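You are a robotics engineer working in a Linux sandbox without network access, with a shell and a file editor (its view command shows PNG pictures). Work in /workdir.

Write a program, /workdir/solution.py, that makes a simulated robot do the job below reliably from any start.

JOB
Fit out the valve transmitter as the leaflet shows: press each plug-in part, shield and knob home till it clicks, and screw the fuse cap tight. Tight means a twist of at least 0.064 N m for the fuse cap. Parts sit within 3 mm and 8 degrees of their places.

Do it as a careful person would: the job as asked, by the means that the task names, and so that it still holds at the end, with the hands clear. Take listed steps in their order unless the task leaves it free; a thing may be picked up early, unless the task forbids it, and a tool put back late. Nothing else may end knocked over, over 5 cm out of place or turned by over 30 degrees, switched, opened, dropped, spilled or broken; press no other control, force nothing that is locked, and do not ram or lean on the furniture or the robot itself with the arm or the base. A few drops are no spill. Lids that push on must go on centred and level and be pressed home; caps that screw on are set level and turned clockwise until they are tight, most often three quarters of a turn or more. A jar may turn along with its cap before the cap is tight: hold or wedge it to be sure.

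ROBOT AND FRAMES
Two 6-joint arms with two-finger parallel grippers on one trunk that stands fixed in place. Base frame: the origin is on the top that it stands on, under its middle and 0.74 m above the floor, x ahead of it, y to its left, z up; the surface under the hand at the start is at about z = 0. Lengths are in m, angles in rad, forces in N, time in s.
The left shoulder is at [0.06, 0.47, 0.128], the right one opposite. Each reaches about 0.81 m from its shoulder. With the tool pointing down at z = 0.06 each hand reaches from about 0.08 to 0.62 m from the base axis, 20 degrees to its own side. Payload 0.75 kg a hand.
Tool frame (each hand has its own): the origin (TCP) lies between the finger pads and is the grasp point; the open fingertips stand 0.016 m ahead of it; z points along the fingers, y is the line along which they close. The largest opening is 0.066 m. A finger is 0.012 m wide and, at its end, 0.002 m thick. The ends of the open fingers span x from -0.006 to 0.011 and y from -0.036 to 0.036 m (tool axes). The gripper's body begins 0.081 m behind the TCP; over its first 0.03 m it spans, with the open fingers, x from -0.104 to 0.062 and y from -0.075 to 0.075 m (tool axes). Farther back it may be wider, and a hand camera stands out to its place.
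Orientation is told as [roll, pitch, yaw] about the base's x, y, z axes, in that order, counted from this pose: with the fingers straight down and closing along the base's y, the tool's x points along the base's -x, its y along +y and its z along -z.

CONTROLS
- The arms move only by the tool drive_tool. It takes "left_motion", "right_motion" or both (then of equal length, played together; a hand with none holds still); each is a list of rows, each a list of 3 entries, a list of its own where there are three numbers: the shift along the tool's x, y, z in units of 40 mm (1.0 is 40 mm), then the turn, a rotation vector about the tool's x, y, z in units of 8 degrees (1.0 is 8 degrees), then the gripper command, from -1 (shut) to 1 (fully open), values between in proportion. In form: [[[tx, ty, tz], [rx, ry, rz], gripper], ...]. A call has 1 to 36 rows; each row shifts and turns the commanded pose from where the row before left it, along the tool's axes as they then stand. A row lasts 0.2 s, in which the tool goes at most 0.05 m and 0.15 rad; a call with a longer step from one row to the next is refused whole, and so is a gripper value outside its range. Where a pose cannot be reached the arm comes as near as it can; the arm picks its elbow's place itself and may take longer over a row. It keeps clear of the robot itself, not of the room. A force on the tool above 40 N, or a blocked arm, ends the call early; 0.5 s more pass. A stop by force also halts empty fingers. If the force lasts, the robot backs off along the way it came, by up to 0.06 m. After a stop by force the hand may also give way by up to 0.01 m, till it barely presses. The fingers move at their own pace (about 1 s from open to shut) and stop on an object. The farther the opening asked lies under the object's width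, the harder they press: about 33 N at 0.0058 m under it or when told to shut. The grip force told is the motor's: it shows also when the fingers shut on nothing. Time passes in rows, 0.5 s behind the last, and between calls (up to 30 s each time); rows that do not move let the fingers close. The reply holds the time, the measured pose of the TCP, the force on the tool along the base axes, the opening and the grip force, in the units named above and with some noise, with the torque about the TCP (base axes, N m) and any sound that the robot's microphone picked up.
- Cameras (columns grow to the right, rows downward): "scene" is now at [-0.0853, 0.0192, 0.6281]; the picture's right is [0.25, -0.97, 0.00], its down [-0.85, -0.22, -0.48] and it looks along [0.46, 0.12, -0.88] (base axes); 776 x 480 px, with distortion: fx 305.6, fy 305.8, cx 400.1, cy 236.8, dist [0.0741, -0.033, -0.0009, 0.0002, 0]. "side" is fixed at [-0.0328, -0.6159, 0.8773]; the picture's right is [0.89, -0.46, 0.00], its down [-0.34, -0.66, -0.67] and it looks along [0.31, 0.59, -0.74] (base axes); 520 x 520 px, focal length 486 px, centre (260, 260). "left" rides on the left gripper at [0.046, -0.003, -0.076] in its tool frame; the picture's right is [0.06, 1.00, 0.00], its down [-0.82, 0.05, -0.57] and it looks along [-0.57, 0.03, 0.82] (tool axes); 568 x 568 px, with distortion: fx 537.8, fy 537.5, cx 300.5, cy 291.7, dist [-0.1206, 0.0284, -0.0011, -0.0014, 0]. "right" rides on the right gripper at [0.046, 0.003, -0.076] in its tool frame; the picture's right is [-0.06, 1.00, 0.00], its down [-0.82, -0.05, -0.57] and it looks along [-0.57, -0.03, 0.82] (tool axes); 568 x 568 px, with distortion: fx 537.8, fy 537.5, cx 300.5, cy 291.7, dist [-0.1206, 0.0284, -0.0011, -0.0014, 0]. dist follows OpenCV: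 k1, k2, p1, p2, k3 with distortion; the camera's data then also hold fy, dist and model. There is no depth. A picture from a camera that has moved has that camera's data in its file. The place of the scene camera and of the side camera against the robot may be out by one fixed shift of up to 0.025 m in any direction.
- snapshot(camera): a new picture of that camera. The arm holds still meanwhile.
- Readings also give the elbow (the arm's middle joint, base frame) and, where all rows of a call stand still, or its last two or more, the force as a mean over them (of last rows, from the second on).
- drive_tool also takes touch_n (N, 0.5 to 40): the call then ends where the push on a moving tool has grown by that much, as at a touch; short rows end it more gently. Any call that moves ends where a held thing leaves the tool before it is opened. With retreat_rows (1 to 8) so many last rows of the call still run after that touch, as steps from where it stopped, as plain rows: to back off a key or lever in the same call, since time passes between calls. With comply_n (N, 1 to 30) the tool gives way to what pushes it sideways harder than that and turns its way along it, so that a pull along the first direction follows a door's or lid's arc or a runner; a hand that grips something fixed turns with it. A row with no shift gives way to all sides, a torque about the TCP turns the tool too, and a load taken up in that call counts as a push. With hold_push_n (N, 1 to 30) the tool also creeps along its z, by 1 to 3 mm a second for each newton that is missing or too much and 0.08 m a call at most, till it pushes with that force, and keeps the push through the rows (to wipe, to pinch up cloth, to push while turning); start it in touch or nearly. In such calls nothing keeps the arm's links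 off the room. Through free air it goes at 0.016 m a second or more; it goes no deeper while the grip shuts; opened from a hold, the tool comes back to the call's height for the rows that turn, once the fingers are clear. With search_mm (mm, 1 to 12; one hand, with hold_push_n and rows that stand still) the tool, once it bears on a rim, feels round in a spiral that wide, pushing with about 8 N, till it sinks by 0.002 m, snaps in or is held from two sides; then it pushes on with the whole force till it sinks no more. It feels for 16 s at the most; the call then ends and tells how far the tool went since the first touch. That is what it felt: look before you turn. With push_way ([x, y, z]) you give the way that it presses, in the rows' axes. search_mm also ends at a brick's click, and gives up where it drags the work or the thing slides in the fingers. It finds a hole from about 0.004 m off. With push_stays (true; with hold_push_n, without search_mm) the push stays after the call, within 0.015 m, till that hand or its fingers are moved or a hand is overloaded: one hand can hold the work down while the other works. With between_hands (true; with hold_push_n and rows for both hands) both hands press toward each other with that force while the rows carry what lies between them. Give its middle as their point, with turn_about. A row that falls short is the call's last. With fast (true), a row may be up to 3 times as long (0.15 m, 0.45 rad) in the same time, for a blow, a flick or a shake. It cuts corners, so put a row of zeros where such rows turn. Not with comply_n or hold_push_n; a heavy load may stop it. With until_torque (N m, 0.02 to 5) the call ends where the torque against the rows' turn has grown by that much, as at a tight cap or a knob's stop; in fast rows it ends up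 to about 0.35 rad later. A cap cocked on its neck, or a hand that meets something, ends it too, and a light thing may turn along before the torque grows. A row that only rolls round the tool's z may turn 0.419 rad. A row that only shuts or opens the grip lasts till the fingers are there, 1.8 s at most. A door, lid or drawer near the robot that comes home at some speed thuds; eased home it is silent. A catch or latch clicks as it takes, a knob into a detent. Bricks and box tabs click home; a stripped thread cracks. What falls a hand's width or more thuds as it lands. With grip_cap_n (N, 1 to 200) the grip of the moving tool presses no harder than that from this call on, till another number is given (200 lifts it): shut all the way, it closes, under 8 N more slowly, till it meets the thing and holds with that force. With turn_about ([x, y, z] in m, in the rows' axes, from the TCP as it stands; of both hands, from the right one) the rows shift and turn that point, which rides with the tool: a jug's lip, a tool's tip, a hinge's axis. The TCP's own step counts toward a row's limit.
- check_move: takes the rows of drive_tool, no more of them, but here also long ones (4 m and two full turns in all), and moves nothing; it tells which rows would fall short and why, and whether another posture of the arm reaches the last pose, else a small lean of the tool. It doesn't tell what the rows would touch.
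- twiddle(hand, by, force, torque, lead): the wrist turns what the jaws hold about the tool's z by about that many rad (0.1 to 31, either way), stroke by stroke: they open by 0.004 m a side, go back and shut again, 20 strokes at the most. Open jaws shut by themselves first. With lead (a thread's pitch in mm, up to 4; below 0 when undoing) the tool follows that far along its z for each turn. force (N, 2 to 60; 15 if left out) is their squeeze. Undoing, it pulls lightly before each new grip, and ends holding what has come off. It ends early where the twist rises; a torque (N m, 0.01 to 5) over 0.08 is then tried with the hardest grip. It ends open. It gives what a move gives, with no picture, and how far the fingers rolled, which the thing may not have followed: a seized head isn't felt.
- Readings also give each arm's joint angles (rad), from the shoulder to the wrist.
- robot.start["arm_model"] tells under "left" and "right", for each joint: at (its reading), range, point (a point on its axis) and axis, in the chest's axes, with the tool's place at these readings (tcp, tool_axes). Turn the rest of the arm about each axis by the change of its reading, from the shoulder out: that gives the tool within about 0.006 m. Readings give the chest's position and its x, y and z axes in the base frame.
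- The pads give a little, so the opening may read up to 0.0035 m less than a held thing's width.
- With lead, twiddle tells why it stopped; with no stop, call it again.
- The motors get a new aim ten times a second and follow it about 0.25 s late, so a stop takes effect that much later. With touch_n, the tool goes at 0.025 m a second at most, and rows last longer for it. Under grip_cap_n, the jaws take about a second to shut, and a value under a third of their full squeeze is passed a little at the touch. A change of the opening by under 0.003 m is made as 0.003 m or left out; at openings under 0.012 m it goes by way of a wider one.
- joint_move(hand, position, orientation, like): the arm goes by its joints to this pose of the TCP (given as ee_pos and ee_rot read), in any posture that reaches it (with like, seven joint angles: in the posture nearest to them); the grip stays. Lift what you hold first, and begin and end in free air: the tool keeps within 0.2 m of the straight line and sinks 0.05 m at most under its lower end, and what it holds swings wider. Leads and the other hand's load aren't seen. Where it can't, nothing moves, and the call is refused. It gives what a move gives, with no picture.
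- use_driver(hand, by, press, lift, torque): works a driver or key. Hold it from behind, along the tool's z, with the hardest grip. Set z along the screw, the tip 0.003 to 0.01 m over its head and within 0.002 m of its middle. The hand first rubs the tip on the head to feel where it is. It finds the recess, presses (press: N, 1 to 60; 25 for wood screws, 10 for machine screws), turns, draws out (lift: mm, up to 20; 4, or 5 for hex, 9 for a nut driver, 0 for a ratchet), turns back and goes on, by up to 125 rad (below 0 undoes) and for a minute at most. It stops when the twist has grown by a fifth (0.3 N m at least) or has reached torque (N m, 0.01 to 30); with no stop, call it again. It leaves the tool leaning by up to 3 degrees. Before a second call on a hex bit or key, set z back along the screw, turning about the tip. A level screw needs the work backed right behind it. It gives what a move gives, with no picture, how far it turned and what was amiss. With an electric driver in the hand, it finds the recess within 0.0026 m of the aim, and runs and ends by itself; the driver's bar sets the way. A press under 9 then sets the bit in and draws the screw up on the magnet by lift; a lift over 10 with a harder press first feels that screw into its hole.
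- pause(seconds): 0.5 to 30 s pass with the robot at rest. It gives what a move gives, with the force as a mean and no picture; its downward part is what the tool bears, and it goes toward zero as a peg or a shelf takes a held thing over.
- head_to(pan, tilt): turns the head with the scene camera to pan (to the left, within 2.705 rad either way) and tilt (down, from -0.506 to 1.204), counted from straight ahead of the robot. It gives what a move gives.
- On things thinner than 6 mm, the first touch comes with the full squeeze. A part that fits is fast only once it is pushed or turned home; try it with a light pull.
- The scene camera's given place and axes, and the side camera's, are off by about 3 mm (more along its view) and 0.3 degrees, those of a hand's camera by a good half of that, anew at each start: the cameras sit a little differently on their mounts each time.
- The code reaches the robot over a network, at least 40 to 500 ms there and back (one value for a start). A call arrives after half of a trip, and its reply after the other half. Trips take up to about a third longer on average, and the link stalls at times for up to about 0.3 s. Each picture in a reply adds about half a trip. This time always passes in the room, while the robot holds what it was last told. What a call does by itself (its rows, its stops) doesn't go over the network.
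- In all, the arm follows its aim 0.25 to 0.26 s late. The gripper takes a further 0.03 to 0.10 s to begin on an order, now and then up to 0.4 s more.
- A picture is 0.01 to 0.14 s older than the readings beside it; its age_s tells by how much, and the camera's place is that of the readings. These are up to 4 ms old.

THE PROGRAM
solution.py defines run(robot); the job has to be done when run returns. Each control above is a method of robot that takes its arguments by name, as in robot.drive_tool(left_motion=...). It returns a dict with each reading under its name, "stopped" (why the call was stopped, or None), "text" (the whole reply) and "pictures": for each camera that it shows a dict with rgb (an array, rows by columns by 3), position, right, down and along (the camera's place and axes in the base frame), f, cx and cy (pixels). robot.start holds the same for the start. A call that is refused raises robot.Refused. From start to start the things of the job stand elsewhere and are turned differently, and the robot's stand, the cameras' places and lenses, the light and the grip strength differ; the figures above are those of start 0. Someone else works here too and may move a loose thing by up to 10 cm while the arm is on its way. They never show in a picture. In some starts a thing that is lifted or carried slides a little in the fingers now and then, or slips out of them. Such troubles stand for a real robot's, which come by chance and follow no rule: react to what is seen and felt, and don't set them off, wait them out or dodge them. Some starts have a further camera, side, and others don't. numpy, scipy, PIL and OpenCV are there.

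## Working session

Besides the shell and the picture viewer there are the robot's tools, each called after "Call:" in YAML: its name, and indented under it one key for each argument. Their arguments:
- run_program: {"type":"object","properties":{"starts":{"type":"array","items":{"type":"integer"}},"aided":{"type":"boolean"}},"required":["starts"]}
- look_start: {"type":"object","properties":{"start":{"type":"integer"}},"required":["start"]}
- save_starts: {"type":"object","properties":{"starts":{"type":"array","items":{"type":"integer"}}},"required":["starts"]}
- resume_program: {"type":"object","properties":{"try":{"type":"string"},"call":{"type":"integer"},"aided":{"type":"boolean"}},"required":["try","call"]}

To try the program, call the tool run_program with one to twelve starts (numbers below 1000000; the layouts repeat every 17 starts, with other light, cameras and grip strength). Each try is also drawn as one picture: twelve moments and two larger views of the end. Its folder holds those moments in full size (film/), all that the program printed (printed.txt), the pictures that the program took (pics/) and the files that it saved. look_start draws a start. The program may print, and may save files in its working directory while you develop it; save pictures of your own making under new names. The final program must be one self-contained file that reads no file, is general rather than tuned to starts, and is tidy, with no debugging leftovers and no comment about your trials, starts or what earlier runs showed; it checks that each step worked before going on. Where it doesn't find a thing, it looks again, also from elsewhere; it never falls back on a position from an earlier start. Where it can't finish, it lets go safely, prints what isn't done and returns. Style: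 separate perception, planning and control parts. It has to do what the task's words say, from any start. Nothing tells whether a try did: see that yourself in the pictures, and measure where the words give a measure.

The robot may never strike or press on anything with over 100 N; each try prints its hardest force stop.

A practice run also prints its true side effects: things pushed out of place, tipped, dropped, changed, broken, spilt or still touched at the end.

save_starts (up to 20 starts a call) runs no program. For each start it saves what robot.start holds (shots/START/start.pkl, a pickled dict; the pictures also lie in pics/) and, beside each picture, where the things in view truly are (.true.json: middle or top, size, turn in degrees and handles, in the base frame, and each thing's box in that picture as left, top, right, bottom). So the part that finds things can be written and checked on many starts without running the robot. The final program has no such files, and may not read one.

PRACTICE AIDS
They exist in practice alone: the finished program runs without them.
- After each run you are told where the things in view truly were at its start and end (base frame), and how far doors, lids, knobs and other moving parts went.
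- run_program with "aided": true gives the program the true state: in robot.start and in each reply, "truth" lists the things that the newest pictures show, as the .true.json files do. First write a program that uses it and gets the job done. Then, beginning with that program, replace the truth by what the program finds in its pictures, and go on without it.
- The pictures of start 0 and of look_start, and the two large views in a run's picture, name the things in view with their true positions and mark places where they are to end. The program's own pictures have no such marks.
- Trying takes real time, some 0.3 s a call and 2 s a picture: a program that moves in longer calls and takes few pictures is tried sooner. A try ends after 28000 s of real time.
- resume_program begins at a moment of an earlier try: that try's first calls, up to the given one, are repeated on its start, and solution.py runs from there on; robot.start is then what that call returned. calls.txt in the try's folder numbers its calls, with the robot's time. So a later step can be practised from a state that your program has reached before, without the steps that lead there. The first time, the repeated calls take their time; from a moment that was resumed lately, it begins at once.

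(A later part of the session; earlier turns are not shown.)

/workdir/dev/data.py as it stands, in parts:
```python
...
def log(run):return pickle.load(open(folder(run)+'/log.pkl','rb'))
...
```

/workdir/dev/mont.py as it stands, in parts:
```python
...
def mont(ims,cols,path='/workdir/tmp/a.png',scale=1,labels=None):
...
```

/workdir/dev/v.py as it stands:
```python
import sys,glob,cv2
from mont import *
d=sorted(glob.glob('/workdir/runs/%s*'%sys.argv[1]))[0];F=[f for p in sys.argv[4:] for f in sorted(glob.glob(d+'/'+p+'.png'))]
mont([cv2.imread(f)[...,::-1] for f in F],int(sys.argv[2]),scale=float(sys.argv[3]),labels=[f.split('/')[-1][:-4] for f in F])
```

```bash
cd /workdir && cat src/r_arm.py src/t_crew.py; cat dev/x6.py dev/state.py dev/rec.py dev/build.py
```

```text
# ======================================================================
# Control: one arm
# ======================================================================

ROW_SHIFT, ROW_TURN = 0.04, 8 * DEG
MAX_ROWS = 36
STIFFNESS = np.array([43.0, 265.0, 227.0, 10.4, 37.0, 10.4])
STICKING = np.array([2.7, 19.0, 6.0, 2.3, 3.6, 4.3]) * 1e-3
SAG_PER_NM = np.array([0, 3.3, 4.6, 0, 0, 0]) * 1e-3
SAG_BASE = np.array([0, 1.0, -13.0, 0, 0, 0]) * 1e-3


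class Arm:
    """Moves one arm by its joints, making up for their sag and friction."""

    def __init__(self, robot, side):
        self.robot, self.side = robot, side
        self.nominal = self.kinematics = NOMINAL[side]
        self.offsets = np.zeros(6)
        self.trim = np.zeros(6)
        self.sticking = STICKING.copy()
        self.nudges = np.array([STICKING, STICKING])
        self.note(robot.start)
        self.aim = self.read_pose
        self.grip = 1.0

    def note(self, reply):
        """Takes in the readings of a reply."""
        self.reply = reply
        turn = Rotation.from_euler("xyz", reply[self.side + "_ee_rot"]).as_matrix()
        self.read_pose = make_pose(turn, reply[self.side + "_ee_pos"]) @ FINGERS_DOWN
        self.read_q = self.nominal.joints(self.read_pose)
        self.opening = reply[self.side + "_opening"]

    @property
    def q(self):
        return self.read_q + self.offsets

    @property
    def tool(self):
        return self.kinematics.tool(self.q)

    def sag(self, q):
        return SAG_BASE + SAG_PER_NM * self.nominal.gravity_torque(q)

    def rest_aim(self, q):
        """The joint aims under which the arm stays at q without creeping."""
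        return q - self.offsets - self.sag(q) + self.trim

    def relax(self):
        """Makes the present posture the commanded one."""
        q = self.rest_aim(self.q)
        aim = self.nominal.tool(q)
        angles = Rotation.from_matrix((aim @ FINGERS_DOWN)[:3, :3]).as_euler("xyz")
        try:
            self.note(self.robot.joint_move(hand=self.side, position=aim[:3, 3].tolist(), orientation=angles.tolist(),
                                            like=np.insert(q * JOINT_SIGN[self.side], 2, 0).tolist()))
            self.aim = aim
        except self.robot.Refused:
            self.aim = self.read_pose

    def send(self, aims, **options):
        """Plays joint aims, a row each. Returns why the robot stopped early, or None."""
        poses = self.nominal.tool(np.array(aims))
        for first in range(0, len(poses), MAX_ROWS):
            rows = []
            for pose in poses[first:first + MAX_ROWS]:
                step = to_vector(inverse(self.aim) @ pose)
                rows.append([(step[:3] / ROW_SHIFT).tolist(), (step[3:] / ROW_TURN).tolist(), self.grip])
                self.aim = pose
            self.note(self.robot.drive_tool(**{self.side + "_motion": rows}, **options))
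            if self.reply["stopped"] or "out of reach" in self.reply["text"]:
                self.aim = self.read_pose
                return self.reply["stopped"] or "out of reach"
        return None

    def paced(self, path, pace):
        """The postures of a path at which the rows end, easing in and out."""
        poses = self.nominal.tool(path)
        steps = inverse(poses[:-1]) @ poses[1:]
        turns = Rotation.from_matrix(steps[:, :3, :3]).magnitude()
        effort = np.max([np.linalg.norm(steps[:, :3, 3], axis=1) / ROW_SHIFT, turns / ROW_TURN * 1.1,
                         np.abs(np.diff(path, axis=0)).max(1) / 0.17], axis=0)
        done = np.r_[0, np.cumsum(effort + 1e-9)] / pace
        rows = int(np.ceil(done[-1])) + 2
        ease = np.minimum(np.minimum(np.arange(rows) + 1, rows - np.arange(rows)) / 2, 1)
        marks = np.cumsum(ease) / ease.sum() * done[-1]
        return np.array([np.interp(marks, done, column) for column in path.T]).T

    def follow(self, path, pace=0.85, **options):
        """Goes along closely spaced postures and comes to rest at the last."""
        postures = self.paced(np.array(path), pace)
        moves = np.diff(np.r_[[self.q], postures], axis=0)
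        heading, aims = np.zeros(6), []
        for q, move in zip(postures, moves):
            heading = np.where(np.abs(move) > 1e-4, np.sign(move), heading)
            aims.append(self.rest_aim(q) + heading * self.sticking)
        return self.send(aims + [aims[-1], self.rest_aim(postures[-1])], **options)

    def go_straight(self, tool, pace=0.4, **options):
        path = straight_line(self.kinematics, self.tool, tool)
        if np.isnan(path).any():
            return "out of reach"
        return self.follow(path, pace, **options)

    def miss(self, tool, point):
        """How far a point on the tool, given in its frame, is from where it would be at that tool pose; and the turn."""
        error = to_vector(shift(*-point) @ inverse(tool) @ self.tool @ shift(*point))
        return np.r_[tool[:3, :3] @ error[:3], tool[:3, :3] @ error[3:]]

    def settle(self, tool, point=np.zeros(3), tolerance=0.0006, tries=6):
        """Nudges the joints until a point on the tool is in place; says whether it got there."""
        goal = self.kinematics.joints(tool)
        for attempt in range(tries + 1):
            miss = self.miss(tool, point)
            trace("   settle", miss * 1e3, (self.q - goal) * 1e3)
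            if np.linalg.norm(miss * (1, 1, 0.6, 0.04, 0.04, 0.02)) < tolerance:
                return True
            if attempt == tries or np.isnan(goal).any():
                return False
            before = self.q
            error = goal - before
            heading = np.where(np.abs(error) > 0.0008, np.sign(error), 0)
            ways = (heading > 0).astype(int), np.arange(6)
            aim = self.rest_aim(goal) + heading * self.nudges[ways]
            if self.send([self.rest_aim(goal), aim, aim, aim, self.rest_aim(goal)]):
                self.relax()
                continue
            short = heading * (goal - self.q)
            self.nudges[ways] = np.clip(self.nudges[ways] + 0.6 * short + 0.15 * STICKING * (short > 0.8 * np.abs(error)) * np.abs(heading),
                                        -STICKING, 2.5 * STICKING)
            trace("      nudges", self.nudges.ravel() * 1e3)

    def set_grip(self, opening, **options):
        """Opens or closes the fingers; an opening of 0 grips."""
        self.grip = float(np.clip(2 * opening / FULL_OPENING - 1, -1, 1))
        self.note(self.robot.drive_tool(**{self.side + "_motion": [[[0.0] * 3, [0.0] * 3, self.grip]]}, **options))

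    def pushing_aim(self, q, point, force, heading):
        """Joint aims under which the arm, at q and moving along heading, exerts a force at a point."""
        torque = self.kinematics.jacobian(q, point)[:3].T @ force
        return self.rest_aim(q) + torque / STIFFNESS + heading * self.sticking


# ======================================================================
# Control: moving about and looking
# ======================================================================

PARKED = {"left": np.array([0.0, -0.35, 1.55, 0, 1.7, 0]), "right": np.array([-0.3, -0.35, 1.55, 0, 1.7, 0])}


class Trouble(Exception):
    """A step did not work out."""


class Crew:
    """Both arms, with their cameras, at the bench."""

    def __init__(self, robot):
        self.robot = robot
        self.bench = Bench()
        self.arms = {side: Arm(robot, side) for side in SIDES}
        self.last_pictures = {}

    def space(self, side, without=None):
        arm, other = self.arms[side], self.arms[OTHER_SIDE[side]]
        table_height = 0.0 if self.bench.surveyed else UNKNOWN_HEIGHT
        return FreeSpace(arm.kinematics, arm.offsets, table_height, self.bench.solids(without), other.q)

    def travel(self, side, goal, load=NO_LOAD, without=None):
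        arm = self.arms[side]
        for _ in range(3):
            space = self.space(side, without)
            start = np.clip(arm.q, space.low + 0.002, space.high - 0.002)
            corners = PathFinder(space, start, goal, arm.opening, load).find()
            if corners is None:
                raise Trouble("no free way for the %s arm" % side)
            stopped = arm.follow(np.concatenate([joint_line(a, b) for a, b in zip(corners, corners[1:])]))
            trace("travel", side, len(corners), stopped, (arm.q - goal) * 1e3)
            if not stopped and np.abs(arm.q - goal).max() < 0.04:
                return
            arm.relax()
        raise Trouble("the %s arm does not get through" % side)

    def park(self, side):
        if joint_distance(self.arms[side].q, PARKED[side]) > 0.15:
            self.travel(side, PARKED[side])

    def snap(self, side):
        arm = self.arms[side]
        picture = Picture(self.robot.snapshot(camera=side)["pictures"][side], side, arm.read_q, arm.opening)
        self.bench.calibration.place(picture)
        self.bench.note_table_colour(picture)
        self.last_pictures[side] = picture
        return picture

    def tour(self, side, postures):
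        """Takes a picture in each of the postures that the arm gets to."""
        pictures = []
        for q in nearest_first(self.arms[side].q, postures):
            try:
                self.park(OTHER_SIDE[side])
                self.travel(side, q)
                pictures.append(self.snap(side))
            except Trouble:
                continue
        return pictures

    def head_picture(self, pan, tilt):
        self.robot.head_to(pan=pan, tilt=tilt)
        return Picture(self.robot.snapshot(camera="scene")["pictures"]["scene"])

    def find_fixtures(self):
        """Finds the chassis and the leaflet with the head's camera."""
        mounts = {side: inverse(arm.read_pose) @ camera_pose(self.robot.start["pictures"][side])
                  for side, arm in self.arms.items()}
        for side, arm in self.arms.items():
            arm.relax()
            self.park(side)
        for pan, tilt in ((0.04, 0.85), (0.25, 0.95), (-0.2, 0.75), (0.0, 1.05)):
            picture = self.head_picture(pan, tilt)
            chassis = find_chassis(picture)
            if chassis is None:
                continue
            anchor_head_picture(picture, chassis)
            leaflet = find_leaflet(picture, chassis)
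            if leaflet is not None:
                self.bench.calibration, self.bench.leaflet = Calibration(mounts, chassis), leaflet
                return
        raise Trouble("the transmitter and its leaflet are not to be seen")

    def calibrate(self):
        """Looks at the chassis from many sides to learn where the hands really are; gives the pictures."""
        bench, pictures, lacking = self.bench, [], SIDES
        leaflet_from_chassis = inverse(bench.chassis) @ bench.leaflet
        for _ in range(3):
            for side in lacking:
                taken = [PARKED[side]] + [picture.read_q for picture in pictures if picture.side == side]
                self.park(OTHER_SIDE[side])
                views = calibration_views(self.space(side), bench.calibration.mounts[side], bench.chassis, 9, taken)
                pictures += self.tour(side, views)
            agreeing = bench.calibration.learn(pictures)
            trace("calibration", agreeing, to_vector(bench.chassis) * 1e3, bench.calibration.numbers[3:] * 1e3)
            lacking = [side for side in SIDES if agreeing[side] < 7]
            if not lacking:
                bench.leaflet = bench.chassis @ leaflet_from_chassis
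                for side, arm in self.arms.items():
                    arm.offsets, arm.kinematics = bench.calibration.offsets[side], bench.calibration.kinematics[side]
                return pictures
        raise Trouble("the hand cameras do not agree on where the transmitter is")

    def scan(self, points, times, earlier=()):
        """Takes pictures from above until each of the points has been seen so many times."""
        bench, views, sights = self.bench, [], []
        wanted = np.full(len(points), times)
        for picture in earlier:
            wanted -= in_sight(picture, picture.pose[None], points, bench.screens())[0]
        targets = np.unique(np.round(points[:, :2] / 0.08), axis=0) * 0.08
        cameras = np.concatenate([camera_ring((x, y, 0), (0.33,), (0, 20), 4, 6) for x, y in targets])
        for side in SIDES:
            arm = self.arms[side]
            space = FreeSpace(arm.kinematics, arm.offsets, UNKNOWN_HEIGHT, bench.solids(), PARKED[OTHER_SIDE[side]])
            own = cameras[cameras[:, Y, 3] * np.sign(SHOULDER[side][Y]) > -0.05]
            poses, postures = reachable_views(space, bench.calibration.mounts[side], own)
            views += [(pose, (side, q)) for pose, q in zip(poses, postures)]
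            lens = self.last_pictures[side]
            lens.opening = FULL_OPENING
            lens.block_fingers(bench.calibration.mounts[side])
            sights.append(in_sight(lens, poses, points, bench.screens()))
        chosen = covering_views(views, np.concatenate(sights), wanted, 8)
        order = sorted(SIDES, key=lambda side: -joint_distance(self.arms[side].q, PARKED[side]))
        return [picture for side in order for picture in self.tour(side, [q for s, q in chosen if s == side])]
import sys;sys.path.insert(0,'/workdir/dev')
from rec import Rec
import state
def shot(name,p,items):
    im=cv2.resize((255*(p.rgb/255)**0.7).astype('u1'),None,fx=1,fy=1);im[p.blocked]=im[p.blocked]//2+np.array([0,0,60],'u1')
    for o,W,col in items:
        for u in edge_samples(p,o,W)[1]:cv2.circle(im,tuple(np.round(u*16).astype(int)),14,col,-1,cv2.LINE_AA,4)
    cv2.imwrite(name+'.png',im[...,::-1])
def say(a,tag):
    r=a.reply;tx=r['text'];i=min([tx.find(w) for w in('sound','click','heard') if w in tx],default=-1)
    trace(tag,'t',r['time'],'F',np.array(r.get(a.side+'_mean force',r[a.side+'_force'])),'open',a.opening*1e3,r[a.side+'_grasp_force'],r['stopped'],tx[max(i-20,0):i+120].replace('\n',' | ') if i>=0 else '')
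def do(c,seat,n):
    b=c.bench;k=KINDS[seat.kind];best=(np.inf,)
    low=seat.depth+2 if k.name in('coil','output valve','small valve','relay','fuse') or 'crystal' in k.name else 3
    G=grasps_of(k,low,k.lies)
    for part in [p for p in b.parts if p.kind is k and p.posture!='fitted']:
        for side in SIDES:
            a=c.arms[side];sp=FreeSpace(a.kinematics,a.offsets,0,b.solids(part),PARKED[OTHER_SIDE[side]])
            A=access(sp,k,part.levelled(),G);B=access(sp,k,seat.pose(b.chassis),G,seat.depth*MM+0.015);cost=A.costs+B.costs+G.costs;i=cost.argmin()
            if cost[i]<best[0]:best=(cost[i],side,part,G[i],A.poses[i],A.openings[i],B.poses[i],B.openings[i])
    if len(best)==1:trace('NONE',k.name);return
    _,side,part,g,src,op,dst,op2=best;a=c.arms[side];trace('=====',k.name,side,best[0],to_vector(g.poses)*1e3,op*1e3,op2*1e3)
    c.park(OTHER_SIDE[side]);a.set_grip(op);part.pose=src
    c.travel(side,a.kinematics.joints(shift(z=RISE)@src@g.poses),without=part)
    p=c.snap(side);pose,seen=fit_views([p],k.outline,src,resting_spread(part,0.002,0.04),(3,2,1.4,1),b.screens())
    shot(f'{n}a',p,[(k.outline,seen[0],(0,255,0))]);trace('refit',to_vector(inverse(src)@pose)*1e3,edge_evidence(p,k.outline,seen[0]).mean())
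    part.pose=pose;part.pose=shift(z=pose[2,3]-part.levelled()[2,3])@part.levelled();T=part.pose@g.poses
    a.go_straight(shift(z=0.006)@T);a.settle(shift(z=0.006)@T,tolerance=0.001);a.go_straight(T,0.2);a.settle(T,tolerance=0.001,tries=3);say(a,'down')
    a.set_grip(0);say(a,'shut');H=inverse(a.tool)@part.pose;trace('moved by closing',a.miss(T,np.zeros(3))*1e3)
    a.go_straight(shift(z=RISE+0.01)@T);say(a,'lifted')
    def inhand(tag,H):
        p=c.snap(side);p.opening=g.widths;p.block_fingers(b.calibration.mounts[side])
        f=fit_outline(p,k.outline,a.tool@H,[0.002,0.001,0.002,0.02,0.05,1e-4 if k.is_round else 0.02],(8,5,3,2,1.5,1.2))
        trace(tag,'inhand',to_vector(inverse(a.tool@H)@f.pose)*1e3,'vs plan',to_vector(g.poses@inverse(a.tool)@f.pose)*1e3,f.agreement,f.count,'sd',np.sqrt(np.diag(np.linalg.inv(f.information+np.diag([1e4]*3+[100]*3))))*1e3)
        return p,inverse(a.tool)@f.pose
    p,H=inhand('lift',H);shot(f'{n}b',p,[(k.outline,a.tool@H,(0,255,0))])
    load=part_balls(k,H);hover=shift(z=seat.depth*MM+0.003)@dst
    c.travel(side,a.kinematics.joints(shift(z=0.012)@hover@inverse(H)),load,without=part)
    a.go_straight(hover@inverse(H),0.2);a.settle(hover@inverse(H),H[:3,3])
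    p,H=inhand('hover',H);f=fit_outline(p,CHASSIS_OUTLINE,b.chassis,[0.001]*3+[0.003]*3,(3,2,1.5,1),[(k.outline,a.tool@H)]+[(o.kind.outline,o.pose) for o in b.parts if o.posture=='fitted'])
    fix=f.pose@inverse(b.chassis);trace('chassis',((fix@dst)-dst)[:3,3]*1e3,f.agreement,f.count);shot(f'{n}c',p,[(k.outline,a.tool@H,(0,255,0)),(CHASSIS_OUTLINE,f.pose,(255,0,255))])
    if f.count>60 and f.agreement>0.5:dst=fix@dst;hover=fix@hover
    a.settle(hover@inverse(H),H[:3,3]);say(a,'hover')
    def where(tag):trace(tag,to_vector(inverse(dst)@a.tool@H)*np.r_[1e3,1e3,1e3,1e3,1e3,1e3]);say(a,'     ')
    a.go_straight(shift(z=0.003)@dst@inverse(H),0.12);where('lowered')
    if k.name!='fuse cap':
      q=a.kinematics.joints(dst@inverse(H));head=np.sign(q-a.kinematics.joints(shift(z=0.003)@dst@inverse(H)))
      for F in(0,5,10,15,20,25,30):
        q0=a.nominal.joints(a.aim);aim=a.pushing_aim(q,dst[:3,3],-F*UP,head);st=a.send([(q0+aim)/2,aim,aim,aim]);where('push %d'%F)
        if 'click' in a.reply['text'] or st:break
      q0=a.nominal.joints(a.aim);a.send(list(np.linspace(q0,a.rest_aim(q),5)[1:])+[a.rest_aim(q)]);where('eased')
    else:
      q=a.kinematics.joints(dst@inverse(H));head=np.sign(q-a.kinematics.joints(shift(z=0.003)@dst@inverse(H)));aim=a.pushing_aim(q,dst[:3,3],-2*UP,head);a.send([aim]*4);where('rest');a.send([a.rest_aim(a.q)]*2)
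    a.set_grip(op2);say(a,'open');part.pose=dst;part.posture='fitted'
    a.go_straight(shift(z=seat.depth*MM+0.015)@a.tool)
    p=c.snap(side);shot(f'{n}d',p,[(k.outline,dst,(0,255,0))])
def run(robot):
    robot=Rec(robot)
    try:
        c=state.load_survey(globals(),robot,7);S=leaflet_steps()
        for n in STEPS:
            try:do(c,S[n],n)
            except Trouble as e:trace('TROUBLE',e);break
    finally:robot.save()
STEPS=[0,1,3]
import pickle,numpy as np
def load_survey(ns,robot,s):
    import sys;sys.path.insert(0,'/workdir/dev');import truth
    b,P=truth.bench(s);F=pickle.load(open(f'/workdir/tmp/d{s}.pkl','rb'))[0]
    c=ns['Crew'](robot);cal=ns['Calibration'](b.calibration.given_mounts,b.calibration.first_chassis);cal.adopt(b.calibration.numbers);cal.sightings=b.calibration.sightings
    c.bench.calibration=cal;c.bench.leaflet=b.leaflet;c.bench.surveyed=True;c.bench.table_colours=b.table_colours
    c.bench.parts=[ns['Part'](ns['KINDS'][p.kind.name],p.pose,p.posture,p.score) for p in F]
    for side,a in c.arms.items():a.offsets=cal.offsets[side];a.kinematics=cal.kinematics[side];a.relax()
    return c
import pickle,numpy as np
class Rec:
    def __init__(s,robot):
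        s.r=robot;s.log=[];s.Refused=robot.Refused;s.start=robot.start;s.add('start',{},robot.start)
    def add(s,n,kw,r):
        d={k:v for k,v in r.items() if k!='pictures'}
        d['pictures']={c:dict(p) for c,p in r.get('pictures',{}).items()}
        s.log.append((n,kw,d))
    def __getattr__(s,n):
        f=getattr(s.r,n)
        def g(**kw):
            r=f(**kw);s.add(n,kw,r);return r
        return g
    def save(s):pickle.dump(s.log,open('log.pkl','wb'))
import glob,sys,ast
TRACE='''

import time as _time
_OUT=[]
def trace(*a):
    if not _OUT:_OUT.append(open("out.txt","a"))
    with np.printoptions(precision=1,suppress=True,linewidth=250):print(*[round(float(x),3) if isinstance(x,(float,np.floating)) else x for x in a],file=_OUT[0],flush=True)
'''
def source():
    return ''.join(open(f).read() for f in sorted(glob.glob('/workdir/src/[a-z]_*.py')))
def strip(s):
    lines=s.split('\n');drop=set()
    for n in ast.walk(ast.parse(s)):
        if isinstance(n,ast.Expr) and isinstance(n.value,ast.Call) and getattr(n.value.func,'id','')=='trace':drop|=set(range(n.lineno-1,n.end_lineno))
    return '\n'.join(l for i,l in enumerate(lines) if i not in drop)
if __name__=='__main__':
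    s=source()
    open('/workdir/dev/lib.py','w').write(s+'\n\nVERBOSE=[]\ndef trace(*a):\n    if VERBOSE:\n        with np.printoptions(precision=1,suppress=True,linewidth=250):print(*[round(float(x),3) if isinstance(x,(float,np.floating)) else x for x in a])\n')
    if len(sys.argv)>1:
        open('/workdir/solution.py','w').write(strip(s) if sys.argv[1]=='final' else s+TRACE+'\n\n'+open(sys.argv[1]).read())
```

View /workdir/start0/pics/000_scene.png

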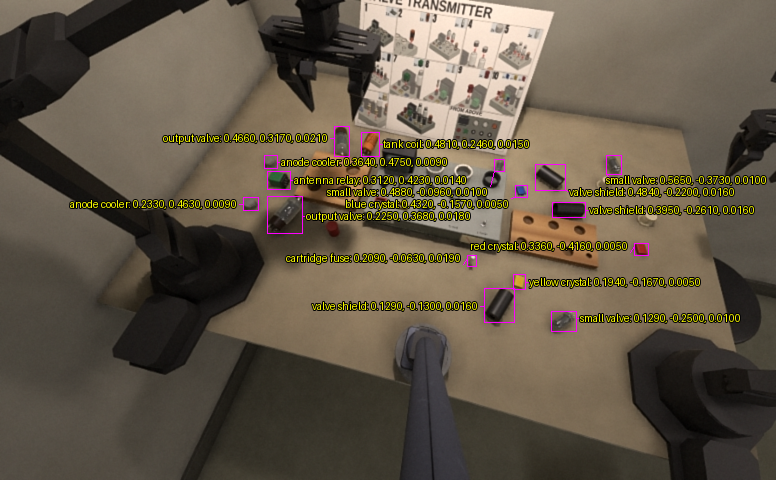

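```bash
cd /workdir && ls runs | tail -20; cat runs/016_start7/out.txt | cut -c1-220 | head -70; cat dev/t17.py dev/t18.py dev/truth.py dev/x4.py; cat v.py
```

```text
003_start0
004_start0
005_start1
006_start1
007_start1
008_start1
009_start1
010_start1
011_start1
012_start1
013_start0
013_start2
014_start3
014_start4
014_start5
014_start6
014_start7
014_start8
015_start4
016_start7
===== coil left 3.708 [  -7.     0.    58.     0.  2094.4    0. ] 47.0 47.0
travel left 2 None [-1.7  6.4 -2.2  3.   2.3  1.1]
refit [ 0.6 -0.2  0.1  0.6  3.1 -0. ] 0.475
   settle [-0.1  1.1 -1.6  5.7  3.9 -2.7] [ 1.1  6.9 -0.1  3.2  0.6  1.5]
      nudges [ 4.  16.7  6.   3.4  3.6  3.7  2.7 19.   6.   2.3  3.6  4.3]
   settle [ 0.5  0.5  0.4 -0.7 -3.7  1.4] [ 1.5 -3.9  1.6  1.9 -1.5 -1. ]
   settle [-1.3  1.6 -1.  -0.1  1.4 -3.6] [ 0.8 -0.5  6.6 -0.1 -3.   6.2]
      nudges [ 3.2 16.7  8.9  3.4  3.6  3.1  2.7 19.   6.   2.3  2.7  4.3]
   settle [-1.8  1.3 -0.4  4.1  4.4 -0.9] [-1.3 -0.5  4.8  0.1  1.4 -1. ]
      nudges [ 3.2 16.7 10.3  3.4  2.4  3.1  2.2 19.   6.   2.3  2.7  3.3]
   settle [-0.2  0.5 -0.2 -0.8 -0.9  0. ] [ 0.8 -1.2  2.5 -0.2 -2.   1.7]
down t 320.7 F [ 0.8 -0.9  1.1] open 46.9 0.1 None 
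shut t 322.0 F [ 1.7 -0.7  2.9] open 28.7 33.1 None 
moved by closing [-0.3  0.6 -0.2 -0.8 -0.8  0. ]
lifted t 324.0 F [ 0.3  0.3 -0.2] open 28.5 33.1 None 
lift inhand [ 1.8  0.1 -0.6 -7.2 39.3 -0.1] vs plan [ 1.6 -0.5 -0.4 -7.2 40.   0.8] 0.732 52 sd [  0.9   0.3   0.2   7.6  20.1 100. ]
travel left 3 None [-0.5 -7.  -3.2  9.9  2.5 -5.2]
   settle [ 0.7  0.6  3.6  0.6 -8.6  1.4] [-0.2 -8.9  3.2  7.2 -2.3 -1.8]
      nudges [ 3.2 16.7 10.9  5.8  2.4  3.1  2.2 26.4  6.   2.3  2.8  3.8]
   settle [ 0.5  0.3  3.9 -1.2 -7.7 -0.6] [-0.1 -7.6  0.9  5.2 -0.1 -0.8]
      nudges [ 3.2 16.7  5.6  5.8  2.4  3.1  2.2 23.1  6.   2.3  2.8  3.8]
   settle [ 0.4 -0.  -1.2  3.5 -1.3 -2.6] [-0.   5.5 -8.7  5.9  4.  -4.1]
      nudges [ 3.2 18.5  5.6  5.6  3.8  3.1  2.2 23.1  6.   2.3  2.8  0.6]
   settle [-0.3  0.3 -2.   1.3 -1.2 -4.2] [ 0.1  3.   0.1 -0.3  2.3  5.2]
      nudges [ 3.2 23.1  5.6  5.6  5.7 -1.1  2.2 23.1  6.   2.3  2.8  0.6]
   settle [ 0.3  0.6 -1.5  6.3  0.7  0.1] [ 0.1  2.9 -4.1  7.5  2.3 -7. ]
      nudges [ 3.2 23.5  5.6  5.8  3.7 -1.1  2.2 23.1  6.1  2.3  2.8  1.3]
   settle [ 1.   0.2 -1.   2.6 -3.   2.7] [-0.1  0.7 -0.2  4.1 -3.3 -1.1]
      nudges [ 3.2 23.5  5.6  5.8  3.7 -1.1  2.2 23.1  6.1  2.3  5.1  0.9]
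   settle [ 1.2  0.  -0.5  0.5 -3.1  2.5] [ 0.4  0.8 -0.7  1.9 -3.   0.6]
hover inhand [ 0.   0.   0.1 -4.3 -5.9  0. ] vs plan [  1.6  -0.4  -0.3 -11.5  34.2   0.9] 0.802 53 sd [  0.8   0.3   0.2   8.5  19.5 100. ]
chassis [0. 0. 0.] 0.0 0
   settle [ 1.2  0.  -0.4 -4.1  2.6  2.5] [ 2.3  2.4 -0.2 -6.7 -0.9  3.8]
      nudges [ 3.1 24.1  5.6  5.8  3.7 -0.1  2.2 23.1  6.1 -1.7  5.4  0.9]
   settle [ 0.7  0.6 -1.5  4.4 -6.1 -1.6] [-0.2  0.9 -0.4  6.7 -0.5  1.7]
      nudges [ 3.1 24.   5.6  5.8  3.7  0.4  2.2 23.1  6.1 -1.7  5.4  0.9]
   settle [ 0.4  0.1  0.9  1.  -7.  -4. ] [-0.2 -0.1 -4.7  5.8  2.8  0.8]
      nudges [ 3.1 24.   5.6  5.8  4.6 -1.4  2.2 23.1  9.4 -1.7  5.4  0.9]
   settle [ 0.5  0.3  0.9  2.6 -5.5 -1.4] [-0.3 -0.8 -4.   7.5  1.5 -3. ]
      nudges [ 3.1 24.   5.6  5.8  5.  -1.4  2.2 22.4  8.8 -1.7  5.4  4.3]
   settle [ 0.6  1.4 -2.2  7.2  1.   1.4] [ 1.   1.2  0.9  6.5  0.8 -4.6]
      nudges [ 2.4 20.8  6.   5.8  5.  -1.4  2.2 22.4  8.8 -1.7  5.4  5.1]
   settle [ 0.3  0.   2.4  0.6 -7.6 -0.1] [-1.2 -5.4  0.5  6.3 -1.7 -1.2]
      nudges [ 2.4 20.8  6.   5.8  5.  -1.4  2.6 24.3  8.8 -1.7  4.5  4.7]
   settle [-0.1 -0.   2.  -0.6 -5.5 -2.8] [-0.6 -3.2 -1.2  3.5  1.5  0.7]
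hover t 353.1 F [-4.7  3.7 -2. ] open 28.3 33.4 None 
lowered [-0.1  0.3 13.   2.  -6.3 -0.8]
      t 355.3 F [-3.5  5.2  4.7] open 28.3 32.5 None 
push 0 [  0.9   0.3  13.    4.6 -17.8  -3.5]
      t 356.8 F [ 3.2  1.8 11.1] open 28.3 33.5 None 
push 5 [-0.6  0.2  7.  31.3 17.5 -8. ]
      t 358.2 F [ 5.3 -8.1 14.9] open 28.3 33.0 None ilt: [0.042, 0.852] | heard: snap
push 10 [ -2.6   1.7   6.5  59.2  51.  -12.1]
      t 359.7 F [  5.2 -12.7  21.7] open 28.5 33.5 None 
push 15 [ -6.    3.9   4.   98.7  91.7 -22.3]
      t 361.2 F [  2.9 -15.5  28.2] open 29.3 33.0 None 
push 20 [-33.3   3.9 -32.  111.2 215.7 -64.6]
      t 362.8 F [-1.2 -2.1 24.1] open 0.0 20.7 stopped in row 4 (left hand): the force on the tool passed its limit at 40 N (the readings are from after the stop); the commanded pose is now the measured one 
eased [-1.   2.5  8.1 10.2 -8.8  8. ]
      t 364.4 F [-0.5  2.5 -3.1] open 0.0 21.0 None ilt: [0.042, 0.852] | heard: pop | stops so far: 1, the hardest at 40 N
open t 365.9 F [-2.   3.6 -2.4] open 47.1 0.7 None 
===== output valve right 4.218 [    9.      0.     60.     -0.  -2181.7    -0. ] 52.0 52.0
travel left 2 None [ 47.8 -38.6  29.2 -42.7 -13.7  27.9]
travel left 2 None [ 2.6  5.   7.2 -3.1 -1.7  3.9]
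travel right 2 None [ -4.5  -0.5   6.7   8.3   0.7 -16.3]
refit [-0.4 -1.   0.2 -1.5  0.3  0. ] 0.633
   settle [   7.   -25.8   45.9 2994.7  947.9   -0.5] [-289.6    nan    nan    nan    nan    nan]
   settle [   7.   -25.8   51.9 2994.7  947.9   -0.5] [-289.6    nan    nan    nan    nan    nan]
down t 385.9 F [ 0.3 -0.4  0.2] open 52.1 0.2 None 
shut t 387.7 F [-0.1 -0.1 -0.5] open 0.0 24.7 None 
from truth import *
import time,sys
np.set_printoptions(precision=2,suppress=True,linewidth=200)
GR={}
for s in map(int,sys.argv[1:]):
    b,P=bench(s);b.parts=pickle.load(open(f'/workdir/tmp/d{s}.pkl','rb'))[0];b.surveyed=True;cal=b.calibration;loose=list(b.parts);t=time.time();line=[]
    for seat in leaflet_steps():
        k=KINDS[seat.kind];L=[p for p in loose if p.kind.name==seat.kind]
        if not L:continue
        part=L[0];loose.remove(part)
        low=seat.depth+2 if k.name in('coil','output valve','small valve','relay','fuse') or 'crystal' in k.name else 3
        if k.name not in GR:GR[k.name]=grasps_of(k,low,k.lies)
        G=GR[k.name];best=(np.inf,);n=[]
        for side in SIDES:
            sp=FreeSpace(cal.kinematics[side],cal.offsets[side],0,b.solids(part),PARKED[OTHER_SIDE[side]])
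            A=access(sp,k,part.levelled(),G);B=access(sp,k,seat.pose(b.chassis),G,seat.depth*MM+0.015);c=A.costs+B.costs+G.costs;n+=[np.isfinite(A.costs).sum(),np.isfinite(B.costs).sum()]
            if c.min()<best[0]:i=c.argmin();best=(c[i],side,round(np.degrees(np.arctan2(G.poses[i,2,0],-G.poses[i,2,2]))),G.costs[i],A.costs[i],B.costs[i])
        line.append('%s:%s'%(k.name[:7],'NONE%s'%np.array(n) if len(best)==1 else '%s%+d/%.0f'%(best[1][0],best[2],best[0])))
        part.pose=seat.pose(b.chassis)
    print(s,'%.0fs'%(time.time()-t),*line,flush=True)
print({k:len(v) for k,v in GR.items()})
from truth import *
import time,sys
np.set_printoptions(precision=2,suppress=True,linewidth=200)
GR={}
for s in RUNS:
    b,P=bench(s);b.parts=pickle.load(open(f'/workdir/tmp/d{s}.pkl','rb'))[0];b.surveyed=True;cal=b.calibration
    for part in b.parts:
        k=part.kind
        if k.name not in GR:GR[k.name]=grasps_of(k,-4 if k.lies else 3,k.lies)
        G=GR[k.name];n=[];why=[]
        for side in SIDES:
            sp=FreeSpace(cal.kinematics[side],cal.offsets[side],0,b.solids(part),PARKED[OTHER_SIDE[side]])
            A=access(sp,k,part.levelled(),G);n.append(np.isfinite(A.costs).sum())
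            tools=(part.levelled()@like_turns(k)@G.poses[:,None]).reshape(-1,4,4);tools=tools[(abs(tools[:,2,1])<.55)&(tools[:,2,2]<0)]
            q=sp.kinematics.joints(tools);ok=sp.joint_room(q)>0.025;g=sp.gaps(q[ok],G.widths[0]+0.007)
            why.append((side[0],int(np.isfinite(q[:,0]+q[:,1]).sum()),int(ok.sum()),int((g[1]>8e-4).sum()),round(float(g[0][g[1]>8e-4].max(initial=-1)*1e3),1)))
        if max(n)<12:print(s,k.name,part.middle[:2],'yaw',round(np.degrees(np.arctan2(part.pose[1,2],part.pose[0,2]))),np.array(n),len(G),*why)
from data import *
import json
RUNS={0:(13,0),1:(12,1),2:(13,2),3:(14,3),5:(14,5),6:(14,6),7:(14,7),8:(14,8)}
def survey(s):return pickle.load(open('/workdir/tmp/c%d_%d.pkl'%RUNS[s],'rb'))
NAMES={'anode cooler':'cooler','cartridge fuse':'fuse','tank coil':'coil','antenna relay':'relay','valve shield':'shield'}
def truth(s):
    out=[]
    for f in sorted(glob.glob(f'/workdir/shots/{s%17}/pics/*.true.json')):
        d=json.load(open(f));d=d if isinstance(d,list) else d.get('things',d)
        for t in d:
            if 'centre' not in t:continue
            n=NAMES.get(t['name'],t['name']);c=np.array(t['centre'])
            if not any(n==o[0] and np.linalg.norm(c-o[1])<0.004 for o in out):out.append((n,c,t))
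    return out
def bench(s):
    cal,P=survey(s);b=Bench();b.calibration=cal;h=P[0];anchor_head_picture(h,cal.chassis);b.leaflet=find_leaflet(h,cal.chassis)
    P=[p for p in P if p.side]
    for p in P:b.note_table_colour(p)
    return b,P
import sys;sys.path.insert(0,'/workdir/dev')
from rec import Rec
def run(robot):
    robot=Rec(robot)
    try:
        c=Crew(robot);c.find_fixtures();trace('leaflet',to_vector(inverse(c.bench.chassis)@c.bench.leaflet)*1e3,to_vector(c.bench.chassis)*1e3)
        P=c.calibrate();t=_time.time();P2=c.scan(c.bench.open_table(0.02),2,P);trace(len(P),len(P2),_time.time()-t)
        for s in SIDES:c.park(s)
    finally:robot.save()cat: v.py: No such file or directory
```

```bash
cd /workdir && ls tmp | head -80 | tr '\n' ' '; for r in 001_start0 002_start0 003_start0 004_start0 006_start1; do echo $r $(ls runs/$r | tr '\n' ' ') $(ls runs/$r/pics 2>/dev/null| wc -l); done; cat dev/v.py dev/mont.py dev/data.py
```

```text
G.pkl G2.pkl G3.pkl Ms.pkl a.png b.png c12.pkl c12_1.pkl c13_0.pkl c13_2.pkl c14_3.pkl c14_5.pkl c14_6.pkl c14_7.pkl c14_8.pkl close1.pkl d0.pkl d1.pkl d2.pkl d3.pkl d5.pkl d6.pkl d7.pkl d8.pkl m0.png m2.png o1 parts.pkl s1.pkl s_12_1.pkl s_13_0.pkl s_13_2.pkl 001_start0 0
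002_start0 0
003_start0 calls.txt film film.png pics printed.txt solution.py 16
004_start0 calls.txt film film.png log.pkl pics printed.txt solution.py 12
006_start1 calls.txt film film.png log.pkl pics printed.txt solution.py 116
import sys,glob,cv2
from mont import *
d=sorted(glob.glob('/workdir/runs/%s*'%sys.argv[1]))[0];F=[f for p in sys.argv[4:] for f in sorted(glob.glob(d+'/'+p+'.png'))]
mont([cv2.imread(f)[...,::-1] for f in F],int(sys.argv[2]),scale=float(sys.argv[3]),labels=[f.split('/')[-1][:-4] for f in F])
import cv2,numpy as np
def mont(ims,cols,path='/workdir/tmp/a.png',scale=1,labels=None):
    out=[]
    for i,im in enumerate(ims):
        im=np.ascontiguousarray(im[...,::-1])
        if scale!=1: im=cv2.resize(im,None,fx=scale,fy=scale,interpolation=cv2.INTER_AREA if scale<1 else cv2.INTER_CUBIC)
        cv2.putText(im,str(labels[i] if labels is not None else i),(4,16),0,0.55,(0,255,255),1,cv2.LINE_AA);out.append(im)
    H=max(o.shape[0] for o in out);W=max(o.shape[1] for o in out)
    out=[cv2.copyMakeBorder(o,0,H-o.shape[0],0,W-o.shape[1],0) for o in out]
    while len(out)%cols: out.append(np.zeros_like(out[0]))
    cv2.imwrite(path,np.vstack([np.hstack(out[i:i+cols]) for i in range(0,len(out),cols)]))
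def scatter(sets,xl,yl,size=500,step=0.05):
    im=np.full((size,size,3),255,'u1');f=lambda x,y:(int((x-xl[0])/(xl[1]-xl[0])*size),int(size-(y-yl[0])/(yl[1]-yl[0])*size))
    for v in np.arange(np.ceil(xl[0]/step),xl[1]/step)*step:cv2.line(im,f(v,yl[0]),f(v,yl[1]),(200,200,200) if abs(v)>1e-9 else (0,0,0));cv2.putText(im,'%g'%round(v,4),f(v,yl[0]),0,0.3,(0,0,0))
    for v in np.arange(np.ceil(yl[0]/step),yl[1]/step)*step:cv2.line(im,f(xl[0],v),f(xl[1],v),(200,200,200) if abs(v)>1e-9 else (0,0,0));cv2.putText(im,'%g'%round(v,4),f(xl[0],v),0,0.3,(0,0,0))
    for X,Y,c,r in sets:
        for x,y in zip(X,Y):cv2.circle(im,f(x,y),r,c,-1)
    return im
import pickle,glob,os
from lib import *
def folder(run):return glob.glob(f'/workdir/runs/{run:03d}_*')[0] if isinstance(run,int) else f'/workdir/runs/{run[0]:03d}_start{run[1]}'
def log(run):return pickle.load(open(folder(run)+'/log.pkl','rb'))
def rp(r,s):return make_pose(Rotation.from_euler('xyz',r[s+'_ee_rot']).as_matrix(),r[s+'_ee_pos'])@FINGERS_DOWN
def pictures(run):
    out=[]
    for n,k,r in log(run):
        if 'time' in r:last=r
        if n=='snapshot':
            s=k['camera']
            p=Picture(r['pictures'][s],s,NOMINAL[s].joints(rp(last,s)),last[s+'_opening']) if s in SIDES else Picture(r['pictures'][s])
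            p.truth=r.get('truth');out.append(p)
    return out
def show(p,sc=1):return cv2.resize((255*(p.rgb/255)**0.7).astype('u1'),None,fx=sc,fy=sc,interpolation=cv2.INTER_CUBIC if sc>=1 else cv2.INTER_AREA)
def overlay(p,outline,pose,sc=1,im=None,col=(0,255,0),screens=()):
    if im is None:im=show(p,sc)
    for u in edge_samples(p,outline,pose,screens)[1]:cv2.circle(im,tuple(np.round(((u+0.5)*sc-0.5)*16).astype(int)),11,col,-1,cv2.LINE_AA,4)
    return im
def calibrated(run):
    L=log(run);P=pictures(run);st=L[0][2]
    cal=Calibration({s:inverse(rp(st,s))@camera_pose(st['pictures'][s]) for s in SIDES},find_chassis(P[0]))
    cal.n=cal.learn([p for p in P if p.side]);return cal,P
def tune(build,G,views,widths=(4,4,3,3,2,2,1.5,1.5,1,1,1),spread=(4e-4,)*3+(1.5e-3,)*3,step=0.01,pw=0.02):
    """views: (picture,pose) ; build(G)->(outline,extra pose). numeric fit of G with per-view camera slack"""
    G=dict(G);keys=list(G)
    for w in widths:
        O,E=build(G);Od=[build({**G,k:G[k]+step}) for k in keys];A=np.eye(len(keys))*pw;b=np.zeros(len(keys));ag=[]
        for p,W in views:
            m=EdgeMatch(p,O,W@E,w)
            if m.count<10:continue
            pts,px,t=edge_samples(p,O,W@E);n=np.c_[-t[:,1],t[:,0]];J=[]
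            for O2,E2 in Od:
                p2=edge_samples(p,O2,W@E2)[1];d=np.linalg.norm(px[:,None]-p2,axis=2);i=d.argmin(1)
                J.append(np.where(d.min(1)<0.2,((p2[i]-px)*n).sum(1)/step,0))
            Jc=m.jacobian@adjoint(inverse(inverse(p.pose)@W@E));m.jacobian=np.c_[np.array(J).T,Jc];k=len(keys);x=np.zeros(k+6)
            Pi=np.diag(np.r_[np.zeros(k),np.array(spread)**-2.])
            for _ in range(3):
                M,v,a=m.equations(x);M=M+Pi;x[k:]=np.linalg.solve(M[k:,k:],v[k:])
            K=M[:k,k:]@np.linalg.inv(M[k:,k:]);A+=M[:k,:k]-K@M[k:,:k];b+=v[:k]-K@v[k:];ag.append(a)
        for k,x in zip(keys,np.linalg.solve(A,b)):G[k]+=x
    return {k:round(float(v),2) for k,v in G.items()},np.mean(ag)ls: cannot access 'runs/001_start0': No such file or directory
ls: cannot access 'runs/002_start0': No such file or directory
```

```bash
cd /workdir && export OMP_NUM_THREADS=1 OPENBLAS_NUM_THREADS=1; python dev/build.py; cd dev; cat > t19.py <<'E'
from data import *
from mont import *
L=log(4);ims=[]
for n,k,r in L:
    for c,p in r.get('pictures',{}).items():ims.append((c,p['rgb']))
print([(c,i.shape) for c,i in ims])
mont([i for c,i in ims],6,scale=0.45)
E
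python t19.py
```

```text
Traceback (most recent call last):
  File "/workdir/dev/t19.py", line 4, in <module>
    for n,k,r in L:
        ^^^^^
ValueError: not enough values to unpack (expected 3, got 2)
```

View /workdir/tmp/a.png

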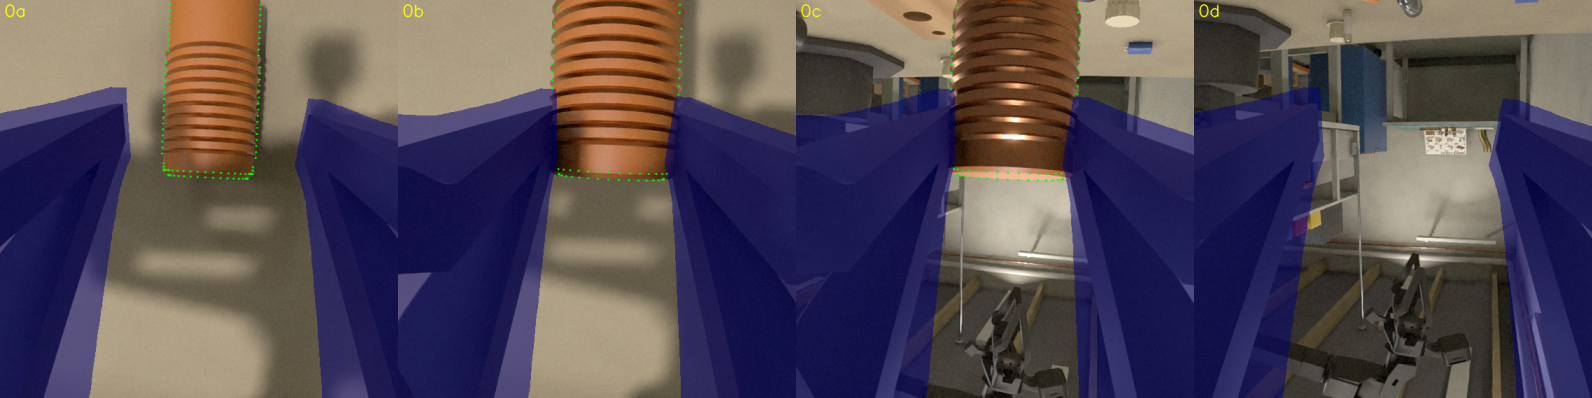

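```bash
cd /workdir && ls runs/004_start0/pics runs/003_start0/pics | tr '\n' ' '; cd dev; python - <<'E'
import glob,cv2
from mont import *
F=sorted(glob.glob('/workdir/runs/00[34]_start0/pics/*.png'))
mont([cv2.imread(f)[...,::-1] for f in F],5,scale=0.4,labels=[f.split('/')[-3][:3]+f.split('/')[-1][:-4] for f in F])
E
```

```text
runs/003_start0/pics: 000_left.json 000_left.png 000_right.json 000_right.png 000_scene.json 000_scene.png 000_side.json 000_side.png 003_right.json 003_right.png 007_right.json 007_right.png 011_right.json 011_right.png 014_right.json 014_right.png  runs/004_start0/pics: 000_left.json 000_left.png 000_right.json 000_right.png 000_scene.json 000_scene.png 000_side.json 000_side.png 067_right.json 067_right.png 068_scene.json 068_scene.png 
```

View /workdir/tmp/a.png

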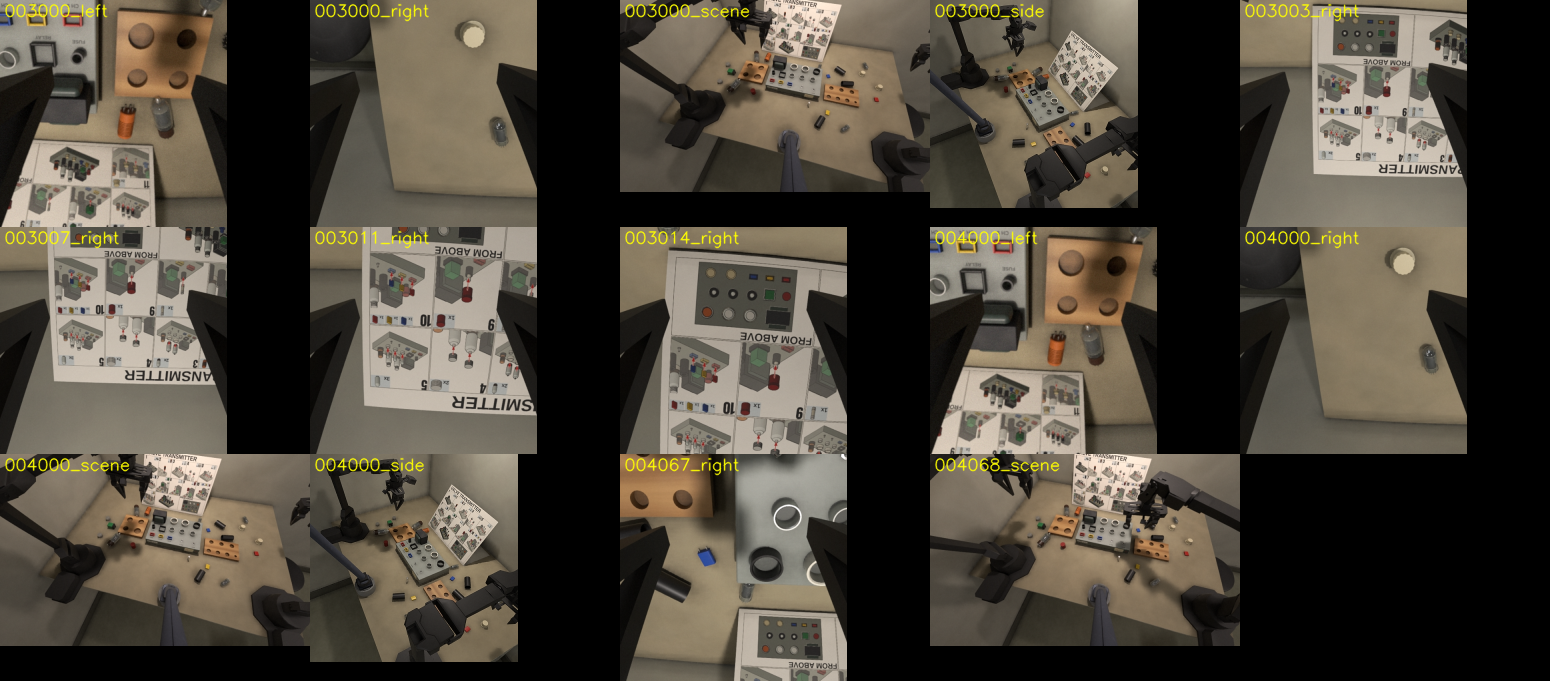

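```bash
cd /workdir && tail -n 5 runs/014_start4/out.txt runs/014_start4/printed.txt runs/015_start4/out.txt runs/015_start4/printed.txt | cut -c1-250; cat dev/t14.py dev/t15.py; python dev/build.py dev/x4.py; du -sh runs; df -h /workdir | tail -1
```

```text
==> runs/014_start4/out.txt <==
travel left 2 None [ 2.2 -3.5  3.  -3.1 -0.8 -0.2]

==> runs/014_start4/printed.txt <==
    self.travel(side, PARKED[side])
    ~~~~~~~~~~~^^^^^^^^^^^^^^^^^^^^
  File "solution.py", line 1141, in travel
    raise Trouble("no free way for the %s arm" % side)
<run_path>.Trouble: no free way for the right arm

==> runs/015_start4/out.txt <==
left 1.0 0.9 row of w=1.0: 12 end [-113.   -71.5  -56.7] left hand would fall short: row 21, 22, 23, 24, 25, 26, 27, 28, 29, 30, 31, 32, 33, 34 (row 21: the arm would meet the robot's body; short by 0.012 m and 0.017 rad; no clear posture reaches the
right -0.6 2.3 row of w=1.0: 8 end [   6.1 -301.2  170.9] right hand would fall short: row 17, 18, 19, 20, 21, 22, 23, 24, 25, 26, 27, 28, 29, 30 (row 17: the arm would meet the robot's body; short by 0.004 m and 0.017 rad; no clear posture reaches t
right 0 1.9 row of w=1.0: 7 end [ -44.5 -142.8  131.3] right hand would fall short: row 16, 17, 18, 19, 20, 21, 22, 23, 24, 25, 26, 27, 28, 29 (row 16: the arm would meet the robot's body; short by 0.006 m and 0.017 rad; no clear posture reaches the 
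right 0.5 1.6 row of w=1.0: 9 end [-78.5 -36.5  11.6] right hand would fall short: row 18, 19, 20, 21, 22, 23, 24, 25, 26, 27, 28, 29, 30, 31 (row 18: the arm would meet the robot's body; short by 0.009 m and 0.017 rad; no clear posture reaches the l
right 1.0 0.9 row of w=1.0: 12 end [-113.    71.5  -56.7] right hand would fall short: row 21, 22, 23, 24, 25, 26, 27, 28, 29, 30, 31, 32, 33, 34 (row 21: the arm would meet the robot's body; short by 0.012 m and 0.017 rad; no clear posture reaches t

==> runs/015_start4/printed.txt <==
from truth import *
import sys
for s in map(int,sys.argv[1:]):pickle.dump(calibrated(RUNS[s]),open('/workdir/tmp/c%d_%d.pkl'%RUNS[s],'wb'))
from truth import *
from mont import *
import time,sys
np.set_printoptions(precision=2,suppress=True,linewidth=200)
def crop(part,P,sc,size=110):
    p=best_pictures(P,part.middle,sc,1)[0];u=p.project(part.middle);k=size/(1.3*(part.kind.height+20)*1e-3*538/np.linalg.norm(p.pose[:3,3]-part.middle))
    im=show(p);im=cv2.warpAffine(im,np.array([[k,0,size/2-k*u[0]],[0,k,size/2-k*u[1]]]),(size,size),flags=cv2.INTER_CUBIC)
    f=(p.project((part.pose@[0,0,-0.012,1])[:3])-u)*k+size/2;cv2.circle(im,tuple(f.astype(int)),3,(0,255,0),-1);return im
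if __name__=='__main__':
  for s in map(int,sys.argv[1:]):
    b,P=bench(s);t=time.time();pts=b.open_table(0.02)
    tv=TopView(P,pts.min(0)[:2],pts.max(0)[:2],b.screens(),b.is_open);T=truth(s)
    F=find_parts(tv,P,b.screens(),PART_COUNTS,[],False);E=[]
    for c in F:
        m=c.middle-c.pose[:3,2]*c.kind.pins/2e3;d=[m-o[1] for o in T if o[0]==c.kind.name]
        if d:E.append(min(d,key=np.linalg.norm)*1e3)
    E=np.array(E);med=np.median(E,0);F.sort(key=lambda c:list(KINDS).index(c.kind.name))
    print(s,len(F),'t %.0f'%(time.time()-t),'shift',med,'res',np.linalg.norm((E-med)[:,:2],axis=1).round(1),'\n   ',np.array([c.score for c in F]))
    pickle.dump((F,[crop(c,P,b.screens(),72) for c in F]),open(f'/workdir/tmp/d{s}.pkl','wb'))
887M	runs
/dev/vda        252G  3.8G   78G   5% /
```

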